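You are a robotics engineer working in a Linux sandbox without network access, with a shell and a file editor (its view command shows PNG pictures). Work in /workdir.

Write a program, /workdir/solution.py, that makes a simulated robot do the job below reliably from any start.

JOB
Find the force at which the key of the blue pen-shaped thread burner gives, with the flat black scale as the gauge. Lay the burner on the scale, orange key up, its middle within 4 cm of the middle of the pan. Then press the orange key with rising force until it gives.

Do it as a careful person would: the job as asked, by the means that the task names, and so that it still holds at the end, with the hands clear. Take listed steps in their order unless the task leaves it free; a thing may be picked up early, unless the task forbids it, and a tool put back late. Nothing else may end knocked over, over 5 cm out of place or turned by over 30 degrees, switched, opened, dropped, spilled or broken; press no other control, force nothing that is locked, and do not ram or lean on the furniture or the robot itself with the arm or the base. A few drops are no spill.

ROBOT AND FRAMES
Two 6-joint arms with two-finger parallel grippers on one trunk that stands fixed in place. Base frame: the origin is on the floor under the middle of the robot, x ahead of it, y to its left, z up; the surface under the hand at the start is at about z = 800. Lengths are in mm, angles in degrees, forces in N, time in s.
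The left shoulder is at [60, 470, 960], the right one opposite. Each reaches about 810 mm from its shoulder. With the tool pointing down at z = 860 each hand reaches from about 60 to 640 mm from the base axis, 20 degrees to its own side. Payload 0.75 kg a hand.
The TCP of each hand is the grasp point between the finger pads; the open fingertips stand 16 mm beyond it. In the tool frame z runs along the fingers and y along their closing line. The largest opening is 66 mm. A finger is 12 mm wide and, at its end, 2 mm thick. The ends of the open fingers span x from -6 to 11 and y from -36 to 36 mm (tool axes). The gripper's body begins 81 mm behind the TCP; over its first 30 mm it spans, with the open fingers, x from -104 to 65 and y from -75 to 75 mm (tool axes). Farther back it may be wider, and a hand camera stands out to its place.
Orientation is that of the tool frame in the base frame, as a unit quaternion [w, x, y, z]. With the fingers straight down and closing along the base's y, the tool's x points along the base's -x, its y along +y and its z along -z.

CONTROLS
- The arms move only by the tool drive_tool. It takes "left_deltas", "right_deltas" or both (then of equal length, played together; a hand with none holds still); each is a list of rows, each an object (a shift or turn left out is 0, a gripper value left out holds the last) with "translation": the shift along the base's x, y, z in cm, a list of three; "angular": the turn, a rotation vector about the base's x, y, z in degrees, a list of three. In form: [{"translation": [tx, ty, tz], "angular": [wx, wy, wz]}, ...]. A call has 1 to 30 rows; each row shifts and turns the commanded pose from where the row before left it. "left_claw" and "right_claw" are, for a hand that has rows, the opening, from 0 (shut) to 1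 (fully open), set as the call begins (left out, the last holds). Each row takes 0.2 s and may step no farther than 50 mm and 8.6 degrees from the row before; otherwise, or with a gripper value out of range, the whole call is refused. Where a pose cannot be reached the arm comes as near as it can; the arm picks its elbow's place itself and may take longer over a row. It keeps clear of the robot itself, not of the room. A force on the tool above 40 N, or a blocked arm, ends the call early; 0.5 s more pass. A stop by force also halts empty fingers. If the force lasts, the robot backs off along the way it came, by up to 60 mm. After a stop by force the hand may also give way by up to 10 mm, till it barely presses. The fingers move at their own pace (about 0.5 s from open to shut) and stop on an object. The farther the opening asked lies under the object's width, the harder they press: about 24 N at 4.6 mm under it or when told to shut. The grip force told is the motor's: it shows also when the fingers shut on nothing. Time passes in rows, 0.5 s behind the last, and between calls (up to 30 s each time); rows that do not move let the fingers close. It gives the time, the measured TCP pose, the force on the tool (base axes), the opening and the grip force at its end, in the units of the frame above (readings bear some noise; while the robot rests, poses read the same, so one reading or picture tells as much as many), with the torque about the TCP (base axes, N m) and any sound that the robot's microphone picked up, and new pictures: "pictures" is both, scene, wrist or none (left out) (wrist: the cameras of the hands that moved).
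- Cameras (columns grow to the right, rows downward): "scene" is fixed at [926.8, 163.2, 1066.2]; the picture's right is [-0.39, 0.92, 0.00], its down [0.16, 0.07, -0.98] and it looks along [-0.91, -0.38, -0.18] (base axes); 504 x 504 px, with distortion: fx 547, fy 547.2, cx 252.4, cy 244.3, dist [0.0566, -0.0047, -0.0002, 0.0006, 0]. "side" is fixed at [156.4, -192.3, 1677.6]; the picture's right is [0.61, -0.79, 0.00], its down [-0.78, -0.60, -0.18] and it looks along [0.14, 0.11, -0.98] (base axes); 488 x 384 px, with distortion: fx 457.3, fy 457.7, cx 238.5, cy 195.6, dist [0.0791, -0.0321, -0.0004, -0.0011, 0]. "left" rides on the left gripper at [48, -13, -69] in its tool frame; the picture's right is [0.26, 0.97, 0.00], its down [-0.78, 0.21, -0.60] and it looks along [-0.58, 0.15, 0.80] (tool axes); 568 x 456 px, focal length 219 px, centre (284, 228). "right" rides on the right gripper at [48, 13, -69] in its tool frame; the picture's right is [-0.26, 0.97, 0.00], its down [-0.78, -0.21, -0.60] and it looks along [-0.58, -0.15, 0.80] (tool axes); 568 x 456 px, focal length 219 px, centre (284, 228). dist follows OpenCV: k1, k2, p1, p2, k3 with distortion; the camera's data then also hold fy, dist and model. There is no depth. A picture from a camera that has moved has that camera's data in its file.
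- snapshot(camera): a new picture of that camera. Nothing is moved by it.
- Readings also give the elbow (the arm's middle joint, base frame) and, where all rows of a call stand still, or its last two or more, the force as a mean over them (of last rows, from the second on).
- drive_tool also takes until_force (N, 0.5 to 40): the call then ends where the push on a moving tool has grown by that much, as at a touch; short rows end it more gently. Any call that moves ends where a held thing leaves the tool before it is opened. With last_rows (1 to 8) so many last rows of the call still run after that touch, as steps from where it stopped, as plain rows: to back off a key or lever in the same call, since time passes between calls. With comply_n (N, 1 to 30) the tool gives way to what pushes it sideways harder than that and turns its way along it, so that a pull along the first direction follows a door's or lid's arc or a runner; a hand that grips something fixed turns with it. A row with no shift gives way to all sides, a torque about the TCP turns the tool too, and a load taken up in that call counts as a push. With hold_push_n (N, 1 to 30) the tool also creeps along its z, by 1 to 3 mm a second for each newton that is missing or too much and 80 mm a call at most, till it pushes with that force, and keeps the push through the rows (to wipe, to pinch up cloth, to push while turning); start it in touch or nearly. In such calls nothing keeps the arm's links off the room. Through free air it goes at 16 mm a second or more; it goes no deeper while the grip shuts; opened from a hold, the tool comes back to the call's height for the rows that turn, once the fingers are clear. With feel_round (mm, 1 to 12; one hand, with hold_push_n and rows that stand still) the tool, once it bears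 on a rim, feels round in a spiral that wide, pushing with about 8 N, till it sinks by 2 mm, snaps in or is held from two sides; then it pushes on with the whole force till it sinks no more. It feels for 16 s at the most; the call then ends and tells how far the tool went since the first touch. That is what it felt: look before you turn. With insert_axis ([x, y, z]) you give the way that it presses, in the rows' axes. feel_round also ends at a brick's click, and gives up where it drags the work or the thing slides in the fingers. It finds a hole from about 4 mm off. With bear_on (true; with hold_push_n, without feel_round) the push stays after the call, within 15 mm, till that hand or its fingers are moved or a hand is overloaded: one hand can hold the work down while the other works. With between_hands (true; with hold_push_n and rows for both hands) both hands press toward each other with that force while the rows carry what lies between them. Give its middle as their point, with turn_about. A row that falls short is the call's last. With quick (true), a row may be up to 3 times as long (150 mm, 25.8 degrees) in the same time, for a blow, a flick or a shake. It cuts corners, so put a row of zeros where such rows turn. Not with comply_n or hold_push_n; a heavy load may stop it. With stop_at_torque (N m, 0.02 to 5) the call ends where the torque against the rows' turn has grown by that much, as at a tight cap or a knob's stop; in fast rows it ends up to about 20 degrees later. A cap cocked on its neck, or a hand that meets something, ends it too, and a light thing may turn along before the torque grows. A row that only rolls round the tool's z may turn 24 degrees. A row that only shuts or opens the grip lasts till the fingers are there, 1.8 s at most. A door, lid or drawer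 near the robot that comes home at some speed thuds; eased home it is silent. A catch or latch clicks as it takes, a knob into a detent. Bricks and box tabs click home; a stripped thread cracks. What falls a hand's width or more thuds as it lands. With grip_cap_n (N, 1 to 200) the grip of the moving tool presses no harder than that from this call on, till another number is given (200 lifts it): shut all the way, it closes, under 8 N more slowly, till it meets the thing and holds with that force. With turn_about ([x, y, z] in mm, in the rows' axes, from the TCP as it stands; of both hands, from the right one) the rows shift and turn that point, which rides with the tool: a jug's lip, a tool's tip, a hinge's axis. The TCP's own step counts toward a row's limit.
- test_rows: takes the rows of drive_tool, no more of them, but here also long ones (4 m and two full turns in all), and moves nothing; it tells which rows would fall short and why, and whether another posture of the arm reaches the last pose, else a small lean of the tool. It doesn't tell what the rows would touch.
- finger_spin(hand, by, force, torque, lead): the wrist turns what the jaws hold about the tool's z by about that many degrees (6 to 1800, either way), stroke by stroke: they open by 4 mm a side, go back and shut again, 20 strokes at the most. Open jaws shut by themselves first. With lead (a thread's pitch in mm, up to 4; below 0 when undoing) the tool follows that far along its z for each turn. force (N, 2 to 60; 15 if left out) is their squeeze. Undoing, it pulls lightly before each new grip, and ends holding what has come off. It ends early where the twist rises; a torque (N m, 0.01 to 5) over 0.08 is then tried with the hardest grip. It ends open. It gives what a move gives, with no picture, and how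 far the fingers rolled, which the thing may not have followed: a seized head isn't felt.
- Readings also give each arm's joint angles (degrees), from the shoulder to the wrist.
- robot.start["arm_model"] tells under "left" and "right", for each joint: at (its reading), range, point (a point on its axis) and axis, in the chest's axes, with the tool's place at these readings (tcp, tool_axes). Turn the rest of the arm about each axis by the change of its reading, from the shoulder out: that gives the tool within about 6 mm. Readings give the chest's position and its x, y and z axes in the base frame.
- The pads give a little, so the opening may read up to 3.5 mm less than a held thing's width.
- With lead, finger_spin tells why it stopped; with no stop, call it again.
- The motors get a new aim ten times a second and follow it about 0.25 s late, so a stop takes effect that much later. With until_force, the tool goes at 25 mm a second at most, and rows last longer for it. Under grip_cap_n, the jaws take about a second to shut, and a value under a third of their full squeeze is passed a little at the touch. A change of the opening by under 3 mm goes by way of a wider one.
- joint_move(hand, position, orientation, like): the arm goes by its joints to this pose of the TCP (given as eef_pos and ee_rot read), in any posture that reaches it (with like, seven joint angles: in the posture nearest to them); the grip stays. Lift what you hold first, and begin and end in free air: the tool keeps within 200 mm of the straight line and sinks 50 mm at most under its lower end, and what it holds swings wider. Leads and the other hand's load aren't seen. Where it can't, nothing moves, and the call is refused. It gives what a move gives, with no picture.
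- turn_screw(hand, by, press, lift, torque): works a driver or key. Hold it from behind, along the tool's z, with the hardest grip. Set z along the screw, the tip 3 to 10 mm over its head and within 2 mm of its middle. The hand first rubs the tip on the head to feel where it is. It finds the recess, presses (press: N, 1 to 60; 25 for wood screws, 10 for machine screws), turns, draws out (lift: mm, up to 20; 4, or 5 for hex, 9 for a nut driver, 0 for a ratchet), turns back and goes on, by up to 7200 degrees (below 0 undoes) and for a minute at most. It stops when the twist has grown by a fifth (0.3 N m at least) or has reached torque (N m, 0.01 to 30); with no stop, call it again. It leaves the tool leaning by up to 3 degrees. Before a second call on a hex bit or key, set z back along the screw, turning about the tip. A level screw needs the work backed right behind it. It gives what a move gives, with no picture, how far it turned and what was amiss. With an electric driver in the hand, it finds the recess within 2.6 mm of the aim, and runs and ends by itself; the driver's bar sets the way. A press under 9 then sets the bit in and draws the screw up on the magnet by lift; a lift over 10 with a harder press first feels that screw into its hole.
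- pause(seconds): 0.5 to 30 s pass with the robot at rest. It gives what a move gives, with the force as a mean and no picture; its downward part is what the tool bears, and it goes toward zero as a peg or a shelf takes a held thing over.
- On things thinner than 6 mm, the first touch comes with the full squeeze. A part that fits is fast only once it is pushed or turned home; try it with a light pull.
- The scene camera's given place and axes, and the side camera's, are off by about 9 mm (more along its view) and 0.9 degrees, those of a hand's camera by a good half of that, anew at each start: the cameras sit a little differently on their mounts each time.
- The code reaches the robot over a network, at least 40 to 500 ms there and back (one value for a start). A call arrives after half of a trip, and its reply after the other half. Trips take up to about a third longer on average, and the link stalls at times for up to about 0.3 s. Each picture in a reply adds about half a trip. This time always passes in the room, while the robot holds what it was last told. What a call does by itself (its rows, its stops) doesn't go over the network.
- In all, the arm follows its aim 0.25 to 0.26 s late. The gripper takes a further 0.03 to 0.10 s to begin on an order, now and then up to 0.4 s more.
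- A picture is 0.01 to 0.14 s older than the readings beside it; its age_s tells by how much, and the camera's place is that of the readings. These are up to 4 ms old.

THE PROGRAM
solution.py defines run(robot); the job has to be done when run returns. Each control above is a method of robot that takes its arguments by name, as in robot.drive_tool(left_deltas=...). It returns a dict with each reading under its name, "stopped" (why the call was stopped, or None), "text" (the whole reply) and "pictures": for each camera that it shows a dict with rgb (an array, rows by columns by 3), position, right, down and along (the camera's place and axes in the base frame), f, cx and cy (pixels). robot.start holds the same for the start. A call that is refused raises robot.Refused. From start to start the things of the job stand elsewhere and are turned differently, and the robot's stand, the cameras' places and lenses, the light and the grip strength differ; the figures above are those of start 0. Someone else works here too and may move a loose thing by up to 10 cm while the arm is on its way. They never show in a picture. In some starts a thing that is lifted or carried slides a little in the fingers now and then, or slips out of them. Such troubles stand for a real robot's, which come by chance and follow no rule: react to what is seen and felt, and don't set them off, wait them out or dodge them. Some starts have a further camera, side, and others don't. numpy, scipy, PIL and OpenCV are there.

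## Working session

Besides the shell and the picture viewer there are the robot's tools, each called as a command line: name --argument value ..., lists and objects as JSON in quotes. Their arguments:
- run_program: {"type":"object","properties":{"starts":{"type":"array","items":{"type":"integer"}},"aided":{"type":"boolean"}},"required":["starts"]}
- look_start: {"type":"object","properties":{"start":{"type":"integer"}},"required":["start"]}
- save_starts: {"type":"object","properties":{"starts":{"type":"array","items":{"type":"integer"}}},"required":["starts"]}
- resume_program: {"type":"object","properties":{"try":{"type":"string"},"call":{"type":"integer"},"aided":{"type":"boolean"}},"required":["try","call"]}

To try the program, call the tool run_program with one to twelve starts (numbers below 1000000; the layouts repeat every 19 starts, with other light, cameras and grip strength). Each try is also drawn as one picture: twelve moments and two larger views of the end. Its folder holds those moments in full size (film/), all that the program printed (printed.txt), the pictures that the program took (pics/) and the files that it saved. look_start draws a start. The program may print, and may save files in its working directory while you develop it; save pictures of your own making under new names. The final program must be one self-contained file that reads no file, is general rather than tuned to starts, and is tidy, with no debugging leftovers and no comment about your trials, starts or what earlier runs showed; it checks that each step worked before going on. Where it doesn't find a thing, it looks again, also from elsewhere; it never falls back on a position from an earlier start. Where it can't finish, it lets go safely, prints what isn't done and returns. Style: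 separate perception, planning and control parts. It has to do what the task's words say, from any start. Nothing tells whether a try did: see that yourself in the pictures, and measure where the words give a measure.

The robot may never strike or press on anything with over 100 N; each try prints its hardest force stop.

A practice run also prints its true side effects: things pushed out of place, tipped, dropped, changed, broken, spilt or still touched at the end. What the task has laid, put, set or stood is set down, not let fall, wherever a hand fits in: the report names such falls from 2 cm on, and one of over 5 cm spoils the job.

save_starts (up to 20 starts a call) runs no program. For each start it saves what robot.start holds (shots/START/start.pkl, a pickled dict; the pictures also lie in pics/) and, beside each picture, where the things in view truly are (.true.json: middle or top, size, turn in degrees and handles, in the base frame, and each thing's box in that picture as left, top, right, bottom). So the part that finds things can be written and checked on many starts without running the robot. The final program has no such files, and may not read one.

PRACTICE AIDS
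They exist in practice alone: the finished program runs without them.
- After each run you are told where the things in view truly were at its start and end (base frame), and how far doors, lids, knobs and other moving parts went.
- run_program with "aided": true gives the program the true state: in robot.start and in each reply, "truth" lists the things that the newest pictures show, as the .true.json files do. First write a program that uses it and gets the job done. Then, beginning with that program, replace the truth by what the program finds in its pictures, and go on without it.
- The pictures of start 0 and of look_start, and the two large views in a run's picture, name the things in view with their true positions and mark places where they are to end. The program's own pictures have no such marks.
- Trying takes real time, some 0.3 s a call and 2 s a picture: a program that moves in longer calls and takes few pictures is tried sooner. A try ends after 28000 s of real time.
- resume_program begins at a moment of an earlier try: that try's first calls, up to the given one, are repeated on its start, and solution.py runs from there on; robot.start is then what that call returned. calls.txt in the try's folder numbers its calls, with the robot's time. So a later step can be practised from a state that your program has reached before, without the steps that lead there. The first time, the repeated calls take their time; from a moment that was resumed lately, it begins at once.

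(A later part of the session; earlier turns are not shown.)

View /workdir/pics/m0.png

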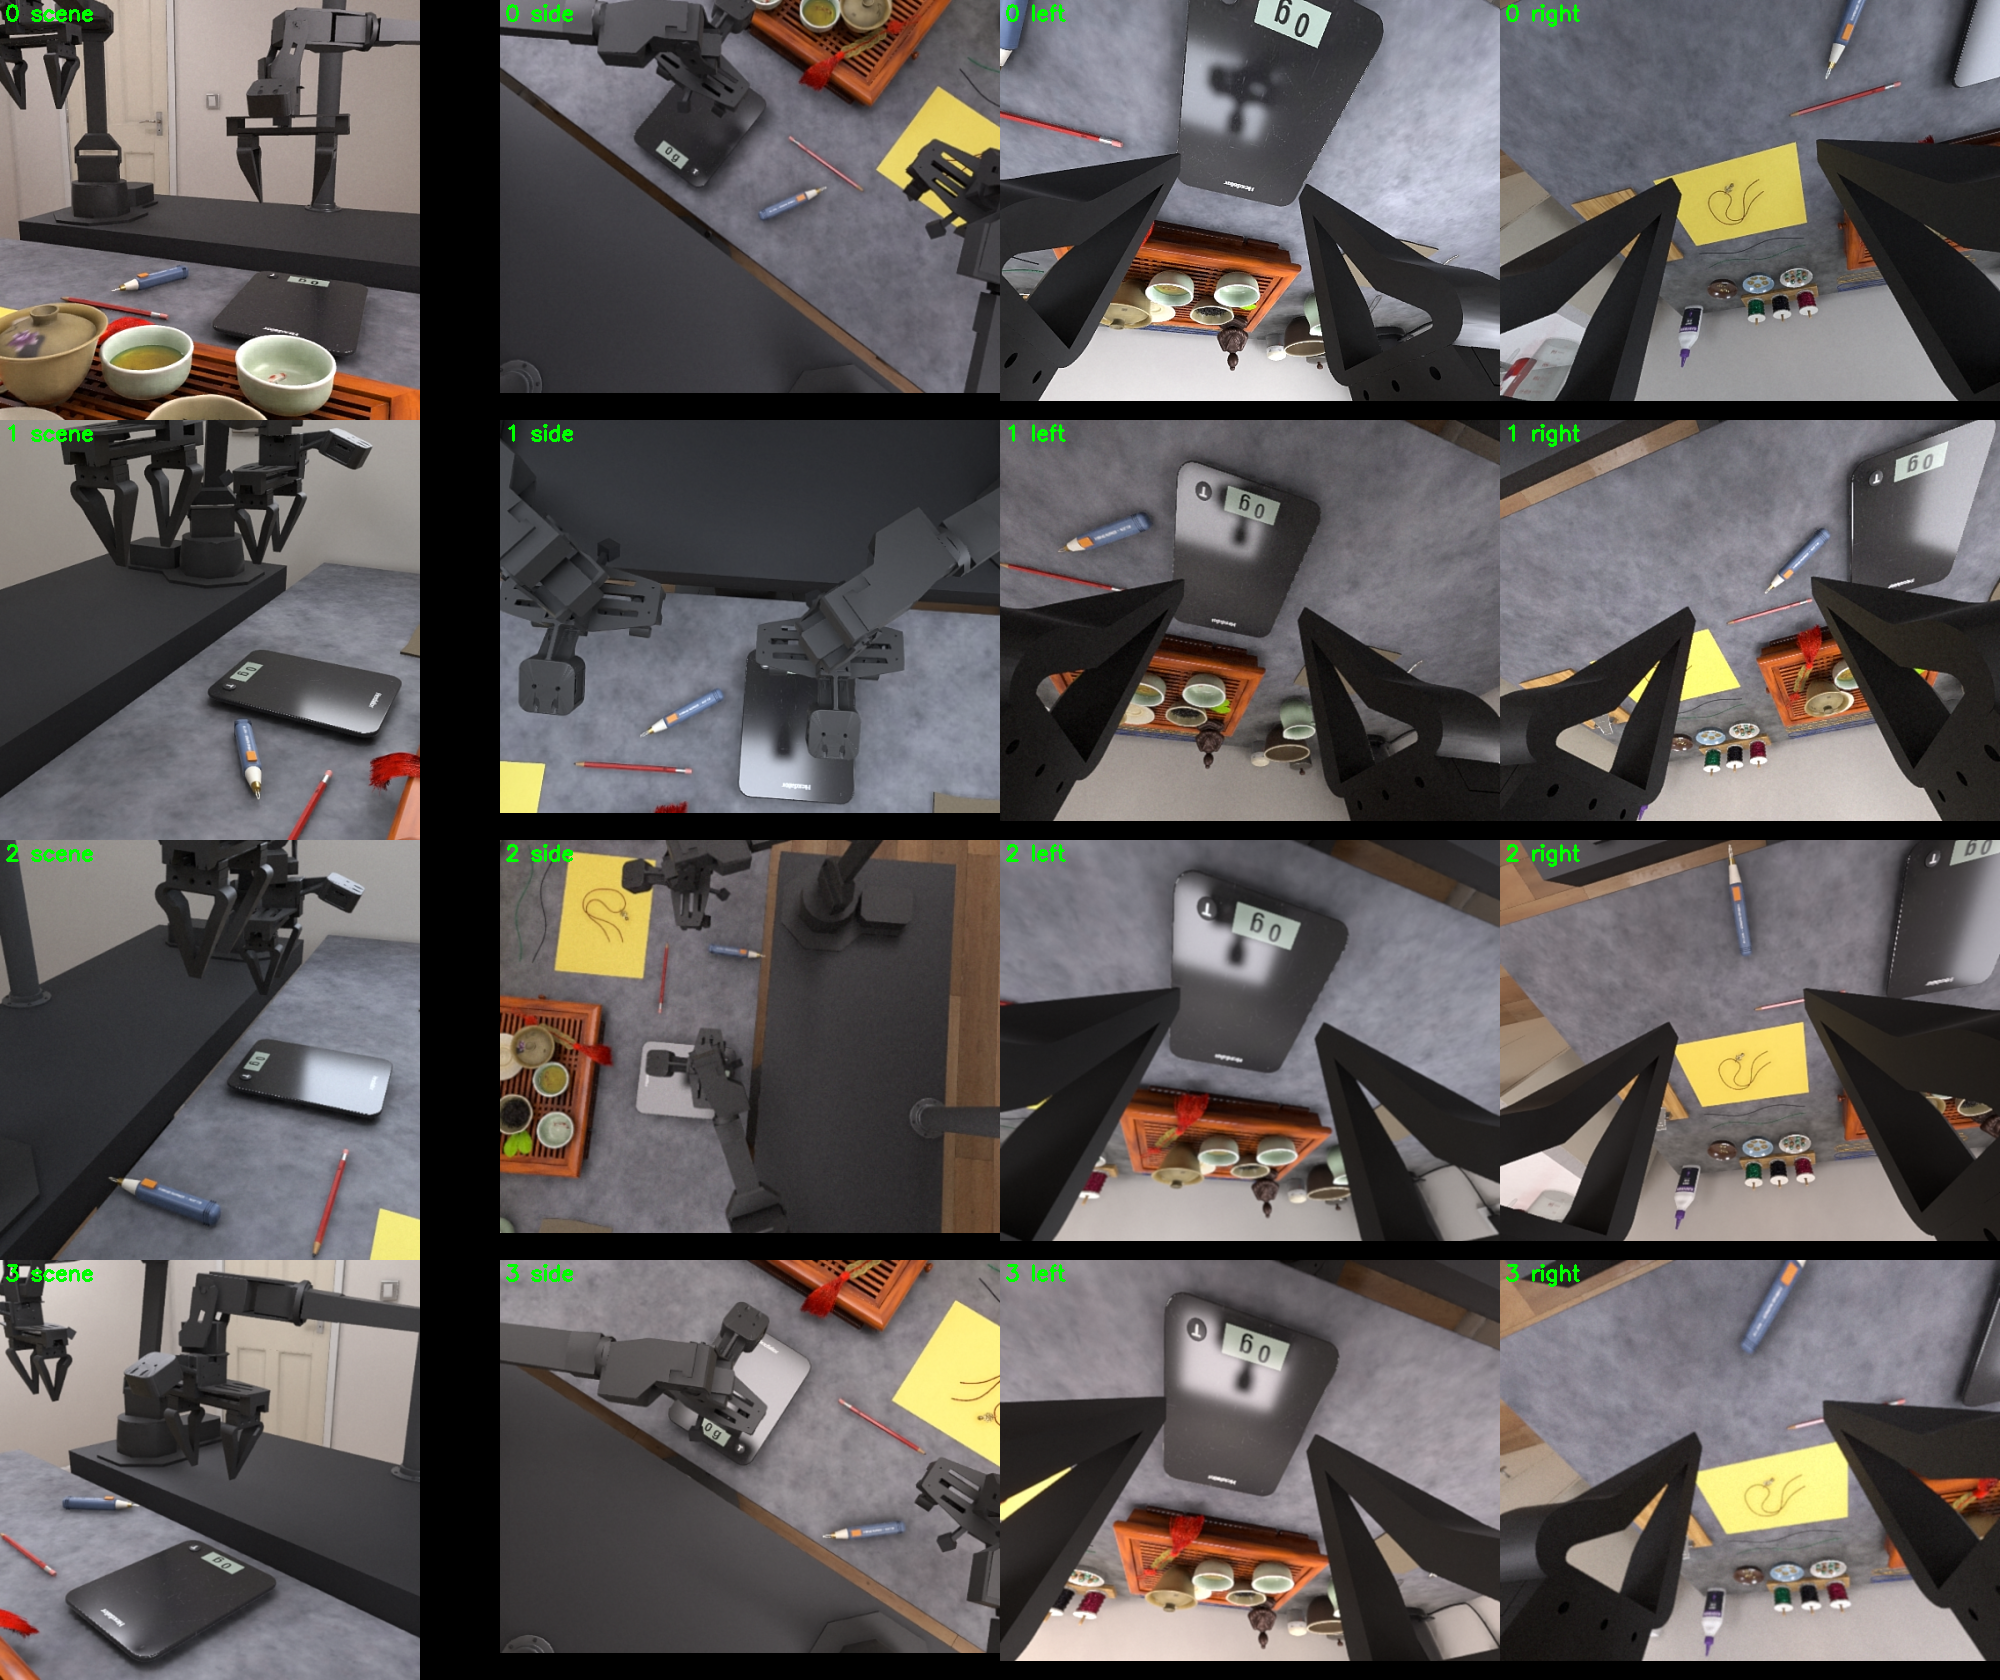

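View /workdir/pics/m4.png

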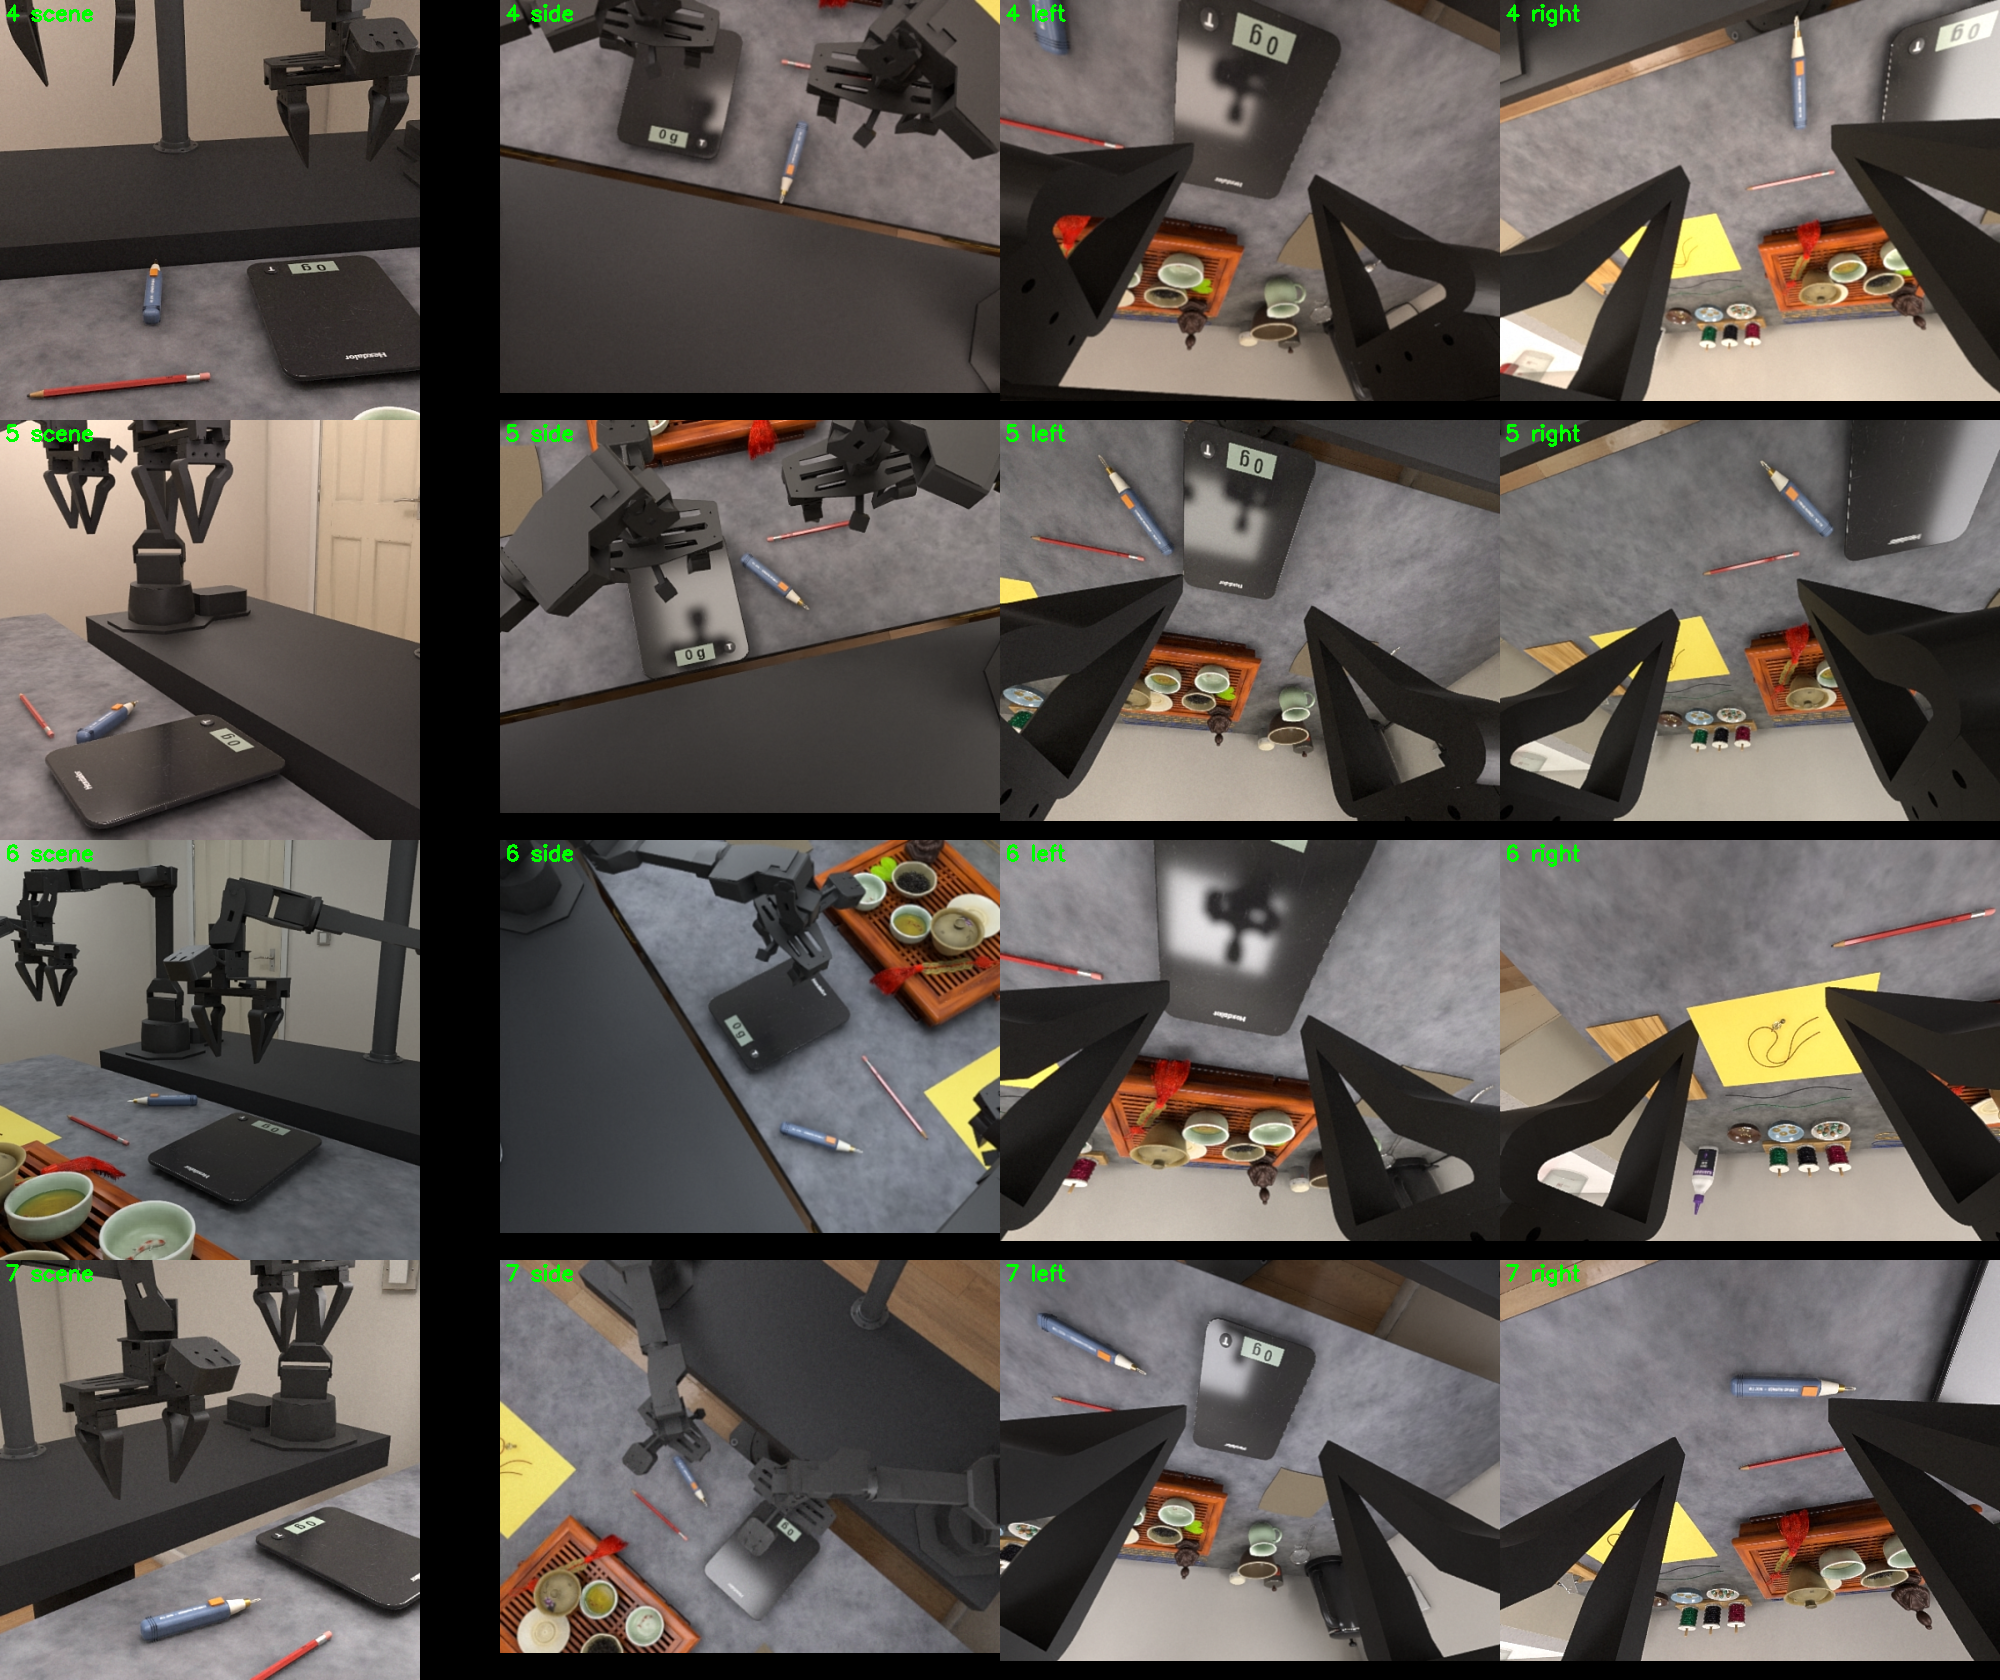

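View /workdir/pics/m8.png

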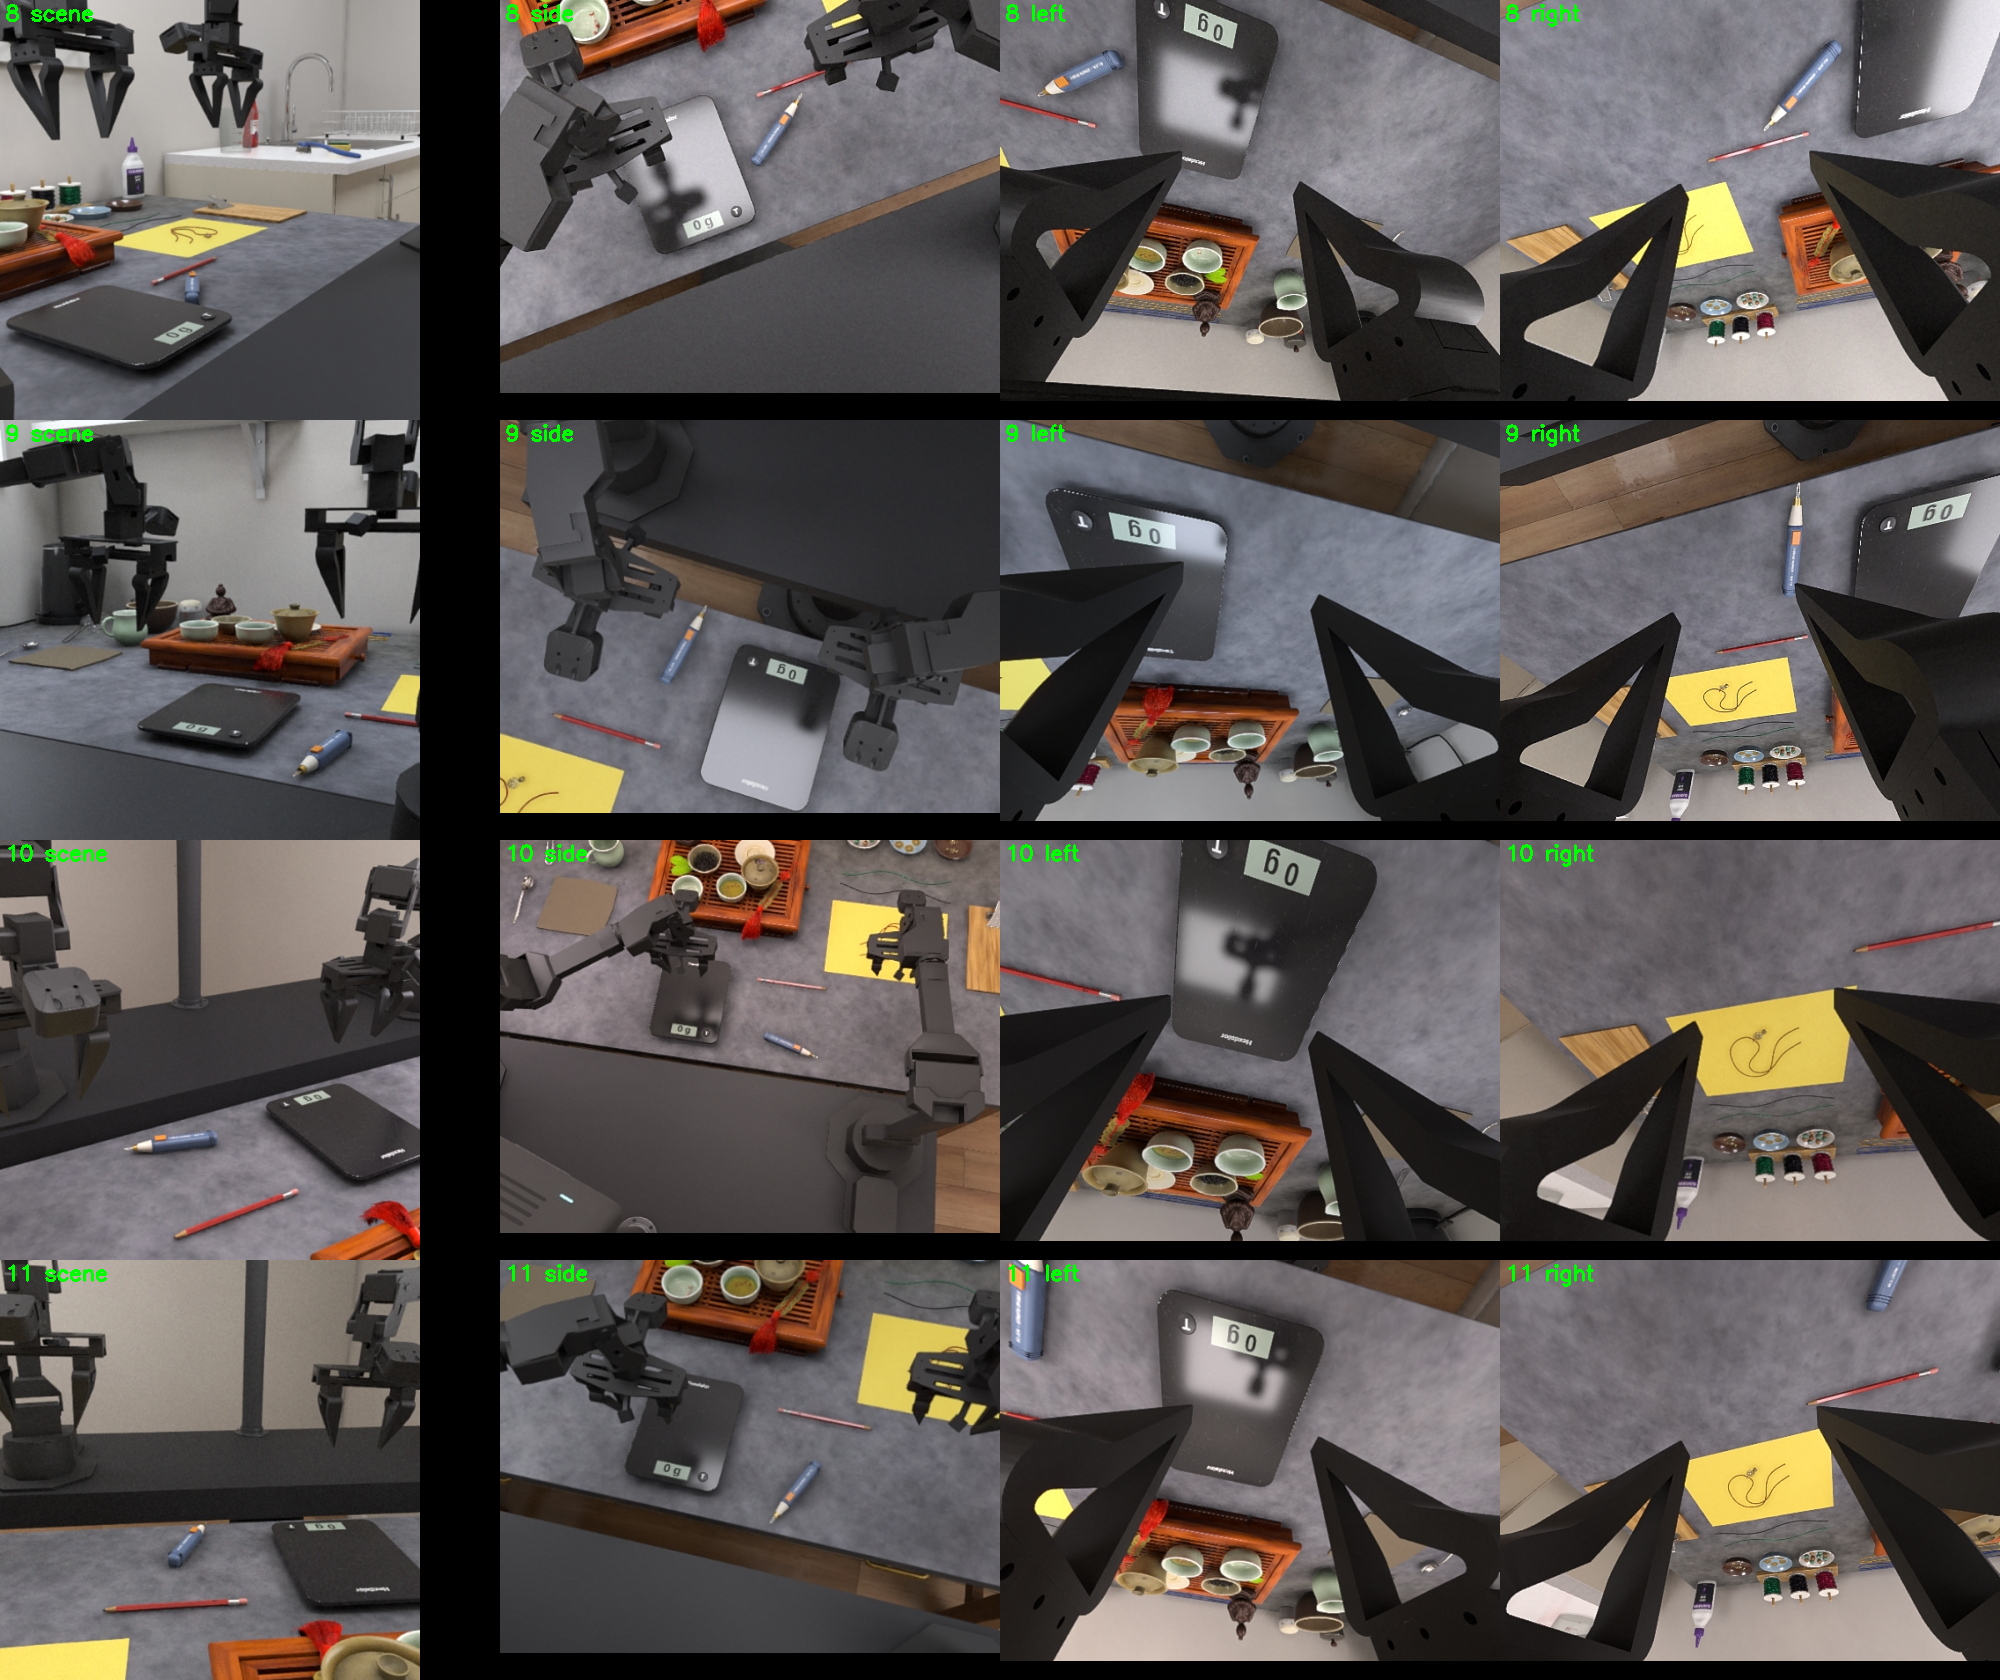

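```bash
cd /workdir; mkdir -p dev; cat > dev/xlib.py <<'E'
import numpy as np, cv2, pickle, time
from scipy.spatial.transform import Rotation as Rot
np.set_printoptions(precision=1,suppress=True)
def q2R(q): return Rot.from_quat([q[1],q[2],q[3],q[0]]).as_matrix()
DOWN=np.diag([-1.,1,-1])
def Rz(a): return Rot.from_euler('z',a,degrees=True).as_matrix()
LOG=[]
class X:
    def __init__(s,robot): s.r=robot; s.last=robot.start; s.n=0
    def pos(s,h): return np.array(s.last[h+'_eef_pos'])
    def R(s,h): return q2R(s.last[h+'_ee_rot'])
    def rec(s,tag,h,rep):
        s.last={**s.last,**rep}; s.n+=1
        e=Rot.from_matrix(s.R(h)@DOWN.T).as_rotvec(degrees=True)
        print(s.n,tag,h,'t',rep.get('time_s'),'p',s.pos(h),'r',e,'F',s.last[h+'_force'],'gap',s.last[h+'_finger_gap'],s.last[h+'_grip_force'],rep['stopped'], [l for l in rep['text'].split('\n') if not l.startswith(('left_','right_','chest','time_s'))])
        LOG.append((tag,rep)); return rep
    def step(s,h,d=(0,0,0),w=(0,0,0),tag='',n=None,still=0,claw=None,**k):
        d=np.array(d,float); w=np.array(w,float)
        n=n or int(max(1,np.ceil(np.linalg.norm(d)/25),np.ceil(np.linalg.norm(w)/7)))
        rows=[{'translation':list(d/n/10),'angular':list(w/n)}]*n+[{'translation':[0,0,0]}]*still
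        k[h+'_deltas']=rows
        if claw is not None: k[h+'_claw']=claw
        return s.rec(tag+' d=%s'%d,h,s.r.drive_tool(**k))
    def goto(s,h,p,R=None,tag='',**k):
        w=(0,0,0) if R is None else Rot.from_matrix(R@s.R(h).T).as_rotvec(degrees=True)
        return s.step(h,np.array(p)-s.pos(h),w,tag=tag+' to %s'%np.array(p,float),**k)
    def save(s): pickle.dump(LOG,open('log.pkl','wb'))
def truth(rep,name):
    for t in rep['truth']:
        if t['name']==name: return t
E
cat > dev/e1.py <<'E'
def run(robot):
    x=X(robot); b=truth(robot.start,'thread burner'); c=np.array(b['centre'])
    x.goto('left',[300,330,1050],DOWN,'park')
    h='right'; R=Rz(b['yaw'])@DOWN
    x.goto(h,[c[0],c[1],950],R,'over',pictures='wrist')
    print(x.last['text'])
    x.step(h,tag='zero'); x.step(h,tag='zero')
    x.goto(h,[c[0],c[1],880],R,'over',pictures='both')
    x.goto(h,[c[0],c[1],880],R,'again')
    x.goto(h,[c[0],c[1],880],R,'again')
    for i in range(5): x.step(h,[1,0,0])
    for i in range(5): x.step(h,[-1,0,0])
    for i in range(5): x.step(h,[0,1,0])
    for i in range(5): x.step(h,[0,-1,0])
    for i in range(8): x.step(h,[0,0,-1])
    x.goto(h,[c[0],c[1],860],R,'over',pictures='wrist')
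    x.step(h,claw=0.5,still=3,pictures='wrist')
    x.step(h,claw=0,still=3,pictures='both')
    x.goto(h,[c[0],c[1],860],Rz(90)@R,'over',pictures='wrist')
    x.save()
E
cat dev/xlib.py dev/e1.py > solution.py
```

```text
(no output)
```

run_program --starts '[0]' --aided true

```text
start 0: the program ran to its end; ended at 54 s after 39 calls; force stops 0; side effects: none; picture: runs/002_start0/film.png
truly, at the start (base frame, mm): thread burner middle [331.0, -183.0, 809.0], turned -29.0 degrees; tea scale pan top [368.0, 52.0, 818.0], turned -90.0 degrees; thread burner key middle [344.0, -190.0, 821.0], slid to -0.0 (shut 0.0, open 2.0); tea scale middle [350.0, 52.0, 809.0], turned -90.0 degrees; tea scale tare button middle [264.0, -3.0, 819.0], slid to -0.0 (shut 0.0, open 2.0); first tassel lock tip middle [535.0, -61.0, 841.0], turned to 1.1 degrees (shut -80.0, open 80.0); second tassel lock tip middle [537.0, -69.0, 843.0], turned to 0.1 degrees (shut -80.0, open 80.0); third tassel lock tip middle [536.0, -76.0, 842.0], turned to 0.1 degrees (shut -80.0, open 80.0); fourth tassel lock tip middle [539.0, -84.0, 842.0], turned to 0.0 degrees (shut -80.0, open 80.0); fifth tassel lock tip middle [538.0, -91.0, 840.0], turned to 0.0 degrees (shut -80.0, open 80.0); first tassel lock middle [569.0, -73.0, 857.0], turned to -0.1 degrees (shut -80.0, open 80.0); second tassel lock middle [569.0, -78.0, 858.0], turned to -0.1 degrees (shut -80.0, open 80.0); third tassel lock middle [568.0, -82.0, 858.0], turned to -0.1 degrees (shut -80.0, open 80.0); fourth tassel lock middle [568.0, -87.0, 858.0], turned to -0.1 degrees (shut -80.0, open 80.0); fifth tassel lock middle [568.0, -91.0, 857.0], turned to -0.1 degrees (shut -80.0, open 80.0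); pencil middle [430.0, -188.0, 804.0], turned -90.0 degrees
truly, at the end (base frame, mm): thread burner middle [331.0, -183.0, 809.0], turned -29.0 degrees; tea scale pan top [368.0, 52.0, 818.0], turned -90.0 degrees; thread burner key middle [344.0, -190.0, 821.0], slid to -0.0 (shut 0.0, open 2.0); pencil middle [430.0, -188.0, 804.0], turned -90.0 degrees; tea scale tare button middle [264.0, -3.0, 819.0], slid to -0.0 (shut 0.0, open 2.0); fifth tassel lock tip middle [538.0, -91.0, 840.0], turned to 0.0 degrees (shut -80.0, open 80.0); fourth tassel lock tip middle [539.0, -84.0, 842.0], turned to 0.0 degrees (shut -80.0, open 80.0); third tassel lock tip middle [536.0, -76.0, 842.0], turned to 0.1 degrees (shut -80.0, open 80.0); second tassel lock tip middle [537.0, -69.0, 843.0], turned to 0.1 degrees (shut -80.0, open 80.0); tea scale middle [350.0, 52.0, 809.0], turned -90.0 degrees; first tassel lock tip middle [535.0, -61.0, 841.0], turned to 1.1 degrees (shut -80.0, open 80.0); fifth tassel lock middle [568.0, -91.0, 857.0], turned to -0.1 degrees (shut -80.0, open 80.0); fourth tassel lock middle [568.0, -87.0, 858.0], turned to -0.1 degrees (shut -80.0, open 80.0); third tassel lock middle [568.0, -82.0, 858.0], turned to -0.1 degrees (shut -80.0, open 80.0); second tassel lock middle [569.0, -78.0, 858.0], turned to -0.1 degrees (shut -80.0, open 80.0); first tassel lock middle [569.0, -73.0, 857.0], turned to -0.1 degrees (shut -80.0, open 80.0)
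truly, parts that move: thread burner key slides from 0 (shut) to 2 (open) mm: -0 at the start, -0 to -0 on the way, -0 at the end; tea scale tare button slides from 0 (shut) to 2 (open) mm: -0 at the start, -0 to -0 on the way, -0 at the end; first tassel lock tip turns from -80 (shut) to 80 (open) degrees: 1.1 at the start, 1.1 to 1.1 on the way, 1.1 at the end; second tassel lock tip turns from -80 (shut) to 80 (open) degrees: 0.1 at the start, 0.1 to 0.1 on the way, 0.1 at the end; third tassel lock tip turns from -80 (shut) to 80 (open) degrees: 0.1 at the start, 0.1 to 0.1 on the way, 0.1 at the end; fourth tassel lock tip turns from -80 (shut) to 80 (open) degrees: 0 at the start, 0 to 0 on the way, 0 at the end; fifth tassel lock tip turns from -80 (shut) to 80 (open) degrees: 0 at the start, 0 to 0 on the way, 0 at the end; first tassel lock turns from -80 (shut) to 80 (open) degrees: -0.1 at the start, -0.1 to -0.1 on the way, -0.1 at the end
about the tool's z of: [100.0, -250.0]"]
27  d=[ 0. -1.  0.] right t 35.5 p [ 329.4 -181.6  874.2] r [ -0.6   0.6 -29.3] F [4.3, 4.7, 2.0] gap 66.0 0.0 None ["right joints allow a turn about the tool's z of: [100.0, -250.0]"]
28  d=[ 0.  0. -1.] right t 36.6 p [ 328.8 -181.9  873.8] r [ -0.7   0.6 -29.4] F [5.3, 5.8, 3.9] gap 66.0 0.0 None ["right joints allow a turn about the tool's z of: [100.0, -250.0]"]
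29  d=[ 0.  0. -1.] right t 37.7 p [ 328.8 -182.   873.5] r [ -0.7   0.6 -29.4] F [2.3, 4.4, 3.2] gap 66.0 0.0 None ["right joints allow a turn about the tool's z of: [100.0, -250.0]"]
30  d=[ 0.  0. -1.] right t 38.9 p [ 329.2 -181.7  873.3] r [ -0.5   0.6 -29.4] F [2.9, 4.7, 3.8] gap 66.0 0.1 None ["right joints allow a turn about the tool's z of: [100.0, -250.0]"]
31  d=[ 0.  0. -1.] right t 40.0 p [ 329.9 -182.3  872.5] r [ -0.3   0.5 -29.4] F [4.7, 5.2, 5.2] gap 66.0 0.0 None ["right joints allow a turn about the tool's z of: [100.0, -250.0]"]
32  d=[ 0.  0. -1.] right t 41.1 p [ 330.  -182.2  872.2] r [ -0.3   0.3 -29.4] F [2.8, 3.5, 5.4] gap 66.0 0.2 None ["right joints allow a turn about the tool's z of: [100.0, -250.0]"]
33  d=[ 0.  0. -1.] right t 42.3 p [ 330.1 -182.   872.1] r [ -0.2   0.3 -29.4] F [3.3, 3.8, 5.5] gap 66.0 0.1 None ["right joints allow a turn about the tool's z of: [100.0, -250.0]"]
34  d=[ 0.  0. -1.] right t 43.4 p [ 330.5 -181.9  871.6] r [ -0.1   0.3 -29.4] F [2.2, 2.6, 6.4] gap 66.0 0.0 None ["right joints allow a turn about the tool's z of: [100.0, -250.0]"]
35  d=[ 0.  0. -1.] right t 44.5 p [ 330.4 -182.2  870.3] r [ -0.2   0.3 -29.4] F [-0.1, 1.3, 5.1] gap 66.0 0.1 None ["right joints allow a turn about the tool's z of: [100.0, -250.0]"]
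36 over to [ 331. -183.  860.] d=[  0.6  -0.8 -10.3] right t 45.6 p [ 331.  -181.8  861.3] r [  0.    0.1 -29.1] F [2.1, 2.3, 6.7] gap 66.0 0.1 None ["right joints allow a turn about the tool's z of: [100.0, -250.0]"]
37  d=[0. 0. 0.] right t 47.8 p [ 330.5 -183.2  859. ] r [ -0.1   0.  -28.8] F [1.9, 1.7, 4.9] gap 33.0 0.1 None ["right joints allow a turn about the tool's z of: [100.0, -250.0]"]
38  d=[0. 0. 0.] right t 49.9 p [ 330.4 -183.9  858.5] r [ -0.2   0.  -28.8] F [2.1, 0.9, 4.2] gap 0.0 18.8 None ["right joints allow a turn about the tool's z of: [100.0, -250.0]"]
39 over to [ 331. -183.  860.] d=[0.6 0.9 1.5] right t 53.9 p [ 329.  -184.8  858. ] r [ 0.4  0.7 61. ] F [-6.3, -5.2, 1.4] gap 0.0 18.4 None ["right joints allow a turn about the tool's z of: [190.0, -160.0]"]
```

```bash
cd /workdir; ls runs/002_start0 runs/002_start0/pics; sed 's/\["right joints allow.*//' runs/002_start0/printed.txt | head -48; head -5 runs/002_start0/calls.txt | cut -c1-300
```

```text
runs/002_start0:
calls.txt
film
film.png
log.pkl
pics
printed.txt
solution.py

runs/002_start0/pics:
000_left.json
000_left.png
000_right.json
000_right.png
000_scene.json
000_scene.png
000_side.json
000_side.png
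002_right.json
002_right.png
006_right.json
006_right.png
006_scene.json
006_scene.png
043_right.json
043_right.png
044_right.json
044_right.png
045_right.json
045_right.png
045_scene.json
045_scene.png
046_right.json
046_right.png
1 park to [ 300.  330. 1050.] d=[-52.  294.8  82.3] left t 3.4 p [ 304.4  326.5 1054.7] r [-0.5  0.2  0.2] F [11.4, -7.1, 5.3] gap 66.0 0.1 None ["left joints allow a turn about the tool's z of: [200.0, -140.0]"]
2 over to [ 331. -183.  950.] d=[ -47.9  157.1 -139.7] right t 6.1 p [ 328.7 -184.1  954.5] r [ -0.6  -0.5 -28.7] F [-3.8, -5.3, 2.1] gap 66.0 0.1 None 
time_s: 6.1
left_eef_pos: [303.7, 327.8, 1054.3]
left_ee_rot: [-0.003, -0.003, 1.0, -0.004]
left_force: [9.6, -6.7, 3.5]
left_moment: [-0.07, -0.29, 0.07]
left_finger_gap: 66.0
left_grip_force: 0.1
left_joint angles: [29.9, -14.5, 0.0, 106.6, 0.5, 87.9, 30.2]
left_elbow: [45.0, 479.2, 1265.0]
right_eef_pos: [328.7, -184.1, 954.5]
right_ee_rot: [0.004, 0.248, 0.969, -0.005]
right_force: [-3.8, -5.3, 2.1]
right_moment: [-0.26, 0.28, -0.04]
right_finger_gap: 66.0
right_grip_force: 0.1
right_joint angles: [47.1, 9.4, 0.0, 98.4, -0.7, 72.5, 76.0]
right_elbow: [132.9, -391.0, 1245.9]
right joints allow a turn about the tool's z of: [90.0, -250.0]
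chest position: [-0.1, -0.0, 960.0]
chest axes: [[1.0, 0.0, 0.0], [0.0, 1.0, 0.0], [0.0, 0.0, 1.0]]
3 zero d=[0. 0. 0.] right t 7.5 p [ 328.3 -183.5  954. ] r [ -0.6  -0.5 -28.7] F [-4.0, -4.9, 2.6] gap 66.0 0.0 None 
4 zero d=[0. 0. 0.] right t 8.6 p [ 328.4 -183.3  953.9] r [ -0.6  -0.5 -28.7] F [-2.8, -5.0, 2.0] gap 66.0 0.0 None 
5 over to [ 331. -183.  880.] d=[  2.6   0.3 -73.9] right t 10.1 p [ 333.1 -183.2  884.1] r [  0.2  -0.5 -29.3] F [1.4, 3.4, 7.1] gap 66.0 0.2 None 
6 again to [ 331. -183.  880.] d=[-2.1  0.2 -4.1] right t 11.7 p [ 331.4 -183.2  878.5] r [  0.3  -0.2 -28.8] F [2.1, 3.0, 6.5] gap 66.0 0.1 None 
7 again to [ 331. -183.  880.] d=[-0.4  0.2  1.5] right t 12.8 p [ 329.6 -184.9  876.7] r [ -0.3   0.3 -29. ] F [-7.0, -6.7, 1.4] gap 66.0 0.0 None 
8  d=[1. 0. 0.] right t 13.9 p [ 329.7 -184.9  876.7] r [ -0.3   0.3 -29. ] F [-6.3, -5.6, 0.3] gap 66.0 0.0 None 
9  d=[1. 0. 0.] right t 15.1 p [ 330.  -185.2  876.6] r [ -0.3   0.3 -29.1] F [-8.4, -7.9, 1.1] gap 66.0 0.1 None 
10  d=[1. 0. 0.] right t 16.2 p [ 330.4 -186.   875.6] r [ -0.5   0.6 -29.2] F [-11.4, -10.4, -1.0] gap 66.0 0.1 None 
11  d=[1. 0. 0.] right t 17.4 p [ 330.9 -185.8  875.6] r [ -0.6   0.6 -29.3] F [-12.0, -10.7, -0.6] gap 66.0 0.0 None 
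12  d=[1. 0. 0.] right t 18.5 p [ 331.6 -186.   875.4] r [ -0.6   0.6 -29.4] F [-11.7, -10.3, -0.7] gap 66.0 0.2 None 
13  d=[-1.  0.  0.] right t 19.6 p [ 331.8 -185.8  875.5] r [ -0.6   0.6 -29.4] F [-8.7, -9.2, 0.8] gap 66.0 0.0 None 
14  d=[-1.  0.  0.] right t 20.7 p [ 332.  -185.6  875.6] r [ -0.6   0.6 -29.4] F [-6.3, -6.2, 0.9] gap 66.0 0.1 None 
15  d=[-1.  0.  0.] right t 21.9 p [ 332.1 -185.5  875.6] r [ -0.6   0.6 -29.4] F [-0.8, -1.2, 3.9] gap 66.0 0.0 None 
16  d=[-1.  0.  0.] right t 23.0 p [ 332.  -185.5  875.4] r [ -0.6   0.6 -29.4] F [2.3, 1.3, 3.4] gap 66.0 0.0 None 
17  d=[-1.  0.  0.] right t 24.1 p [ 331.  -184.5  875.2] r [ -0.5   0.6 -29.3] F [5.6, 3.8, 4.3] gap 66.0 0.1 None 
18  d=[0. 1. 0.] right t 25.2 p [ 330.2 -183.6  875.3] r [ -0.6   0.6 -29.3] F [0.3, -0.9, 1.7] gap 66.0 0.2 None 
19  d=[0. 1. 0.] right t 26.4 p [ 329.7 -183.2  875.2] r [ -0.6   0.6 -29.3] F [-3.5, -4.1, 2.0] gap 66.0 0.0 None 
20  d=[0. 1. 0.] right t 27.5 p [ 329.2 -183.1  874.9] r [ -0.6   0.6 -29.3] F [-3.5, -4.7, 1.4] gap 66.0 0.1 None 
21  d=[0. 1. 0.] right t 28.6 p [ 328.2 -182.1  874.9] r [ -0.6   0.6 -29.3] F [-8.9, -10.3, 0.1] gap 66.0 0.2 None 
22  d=[0. 1. 0.] right t 29.8 p [ 328.3 -181.1  874.4] r [ -0.6   0.6 -29.3] F [-11.0, -12.1, -0.8] gap 66.0 0.0 None 
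23  d=[ 0. -1.  0.] right t 30.9 p [ 328.4 -180.9  874.5] r [ -0.6   0.6 -29.3] F [-5.2, -5.8, 1.3] gap 66.0 0.0 None 
24  d=[ 0. -1.  0.] right t 32.0 p [ 328.5 -180.8  874.5] r [ -0.6   0.6 -29.3] F [-2.8, -3.6, 1.8] gap 66.0 0.1 None 
25  d=[ 0. -1.  0.] right t 33.2 p [ 328.6 -180.9  874.4] r [ -0.6   0.6 -29.3] F [-3.8, -2.2, 1.9] gap 66.0 0.1 None 
26  d=[ 0. -1.  0.] right t 34.3 p [ 329.5 -181.4  874.4] r [ -0.6   0.6 -29.3] F [0.5, 0.1, 3.3] gap 66.0 0.0 None 
27  d=[ 0. -1.  0.] right t 35.5 p [ 329.4 -181.6  874.2] r [ -0.6   0.6 -29.3] F [4.3, 4.7, 2.0] gap 66.0 0.0 None 
28  d=[ 0.  0. -1.] right t 36.6 p [ 328.8 -181.9  873.8] r [ -0.7   0.6 -29.4] F [5.3, 5.8, 3.9] gap 66.0 0.0 None 
1 3.4 s drive_tool
2 6.1 s drive_tool
3 7.5 s drive_tool
4 8.6 s drive_tool
5 10.1 s drive_tool
```

```bash
cd /workdir; cat > dev/grid.py <<'E'
import sys,cv2,numpy as np,os
def grid(files,out,cols=3,scale=1.0,w=568,h=456):
    T=[]
    for f in files:
        im=cv2.imread(f) if isinstance(f,str) else f
        s=min(w/im.shape[1],h/im.shape[0])*scale
        r=cv2.resize(im,None,fx=s,fy=s,interpolation=cv2.INTER_CUBIC if s>1 else cv2.INTER_AREA)
        o=np.zeros((int(h*scale)+1,int(w*scale)+1,3),np.uint8); o[:r.shape[0],:r.shape[1]]=r
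        if isinstance(f,str): cv2.putText(o,'/'.join(f.split('/')[-3::2])[:-4],(5,15),0,0.5,(0,255,0),1)
        T.append(o)
    while len(T)%cols: T.append(np.zeros_like(T[0]))
    cv2.imwrite(out,np.vstack([np.hstack(T[i:i+cols]) for i in range(0,len(T),cols)]))
if __name__=='__main__':
    grid(sys.argv[4:],sys.argv[1],int(sys.argv[2]),float(sys.argv[3]))
E
P=runs/002_start0/pics; python3 dev/grid.py pics/g.png 3 1.15 $P/002_right.png $P/006_right.png $P/043_right.png $P/044_right.png $P/045_right.png $P/046_right.png
```

```text
(no output)
```

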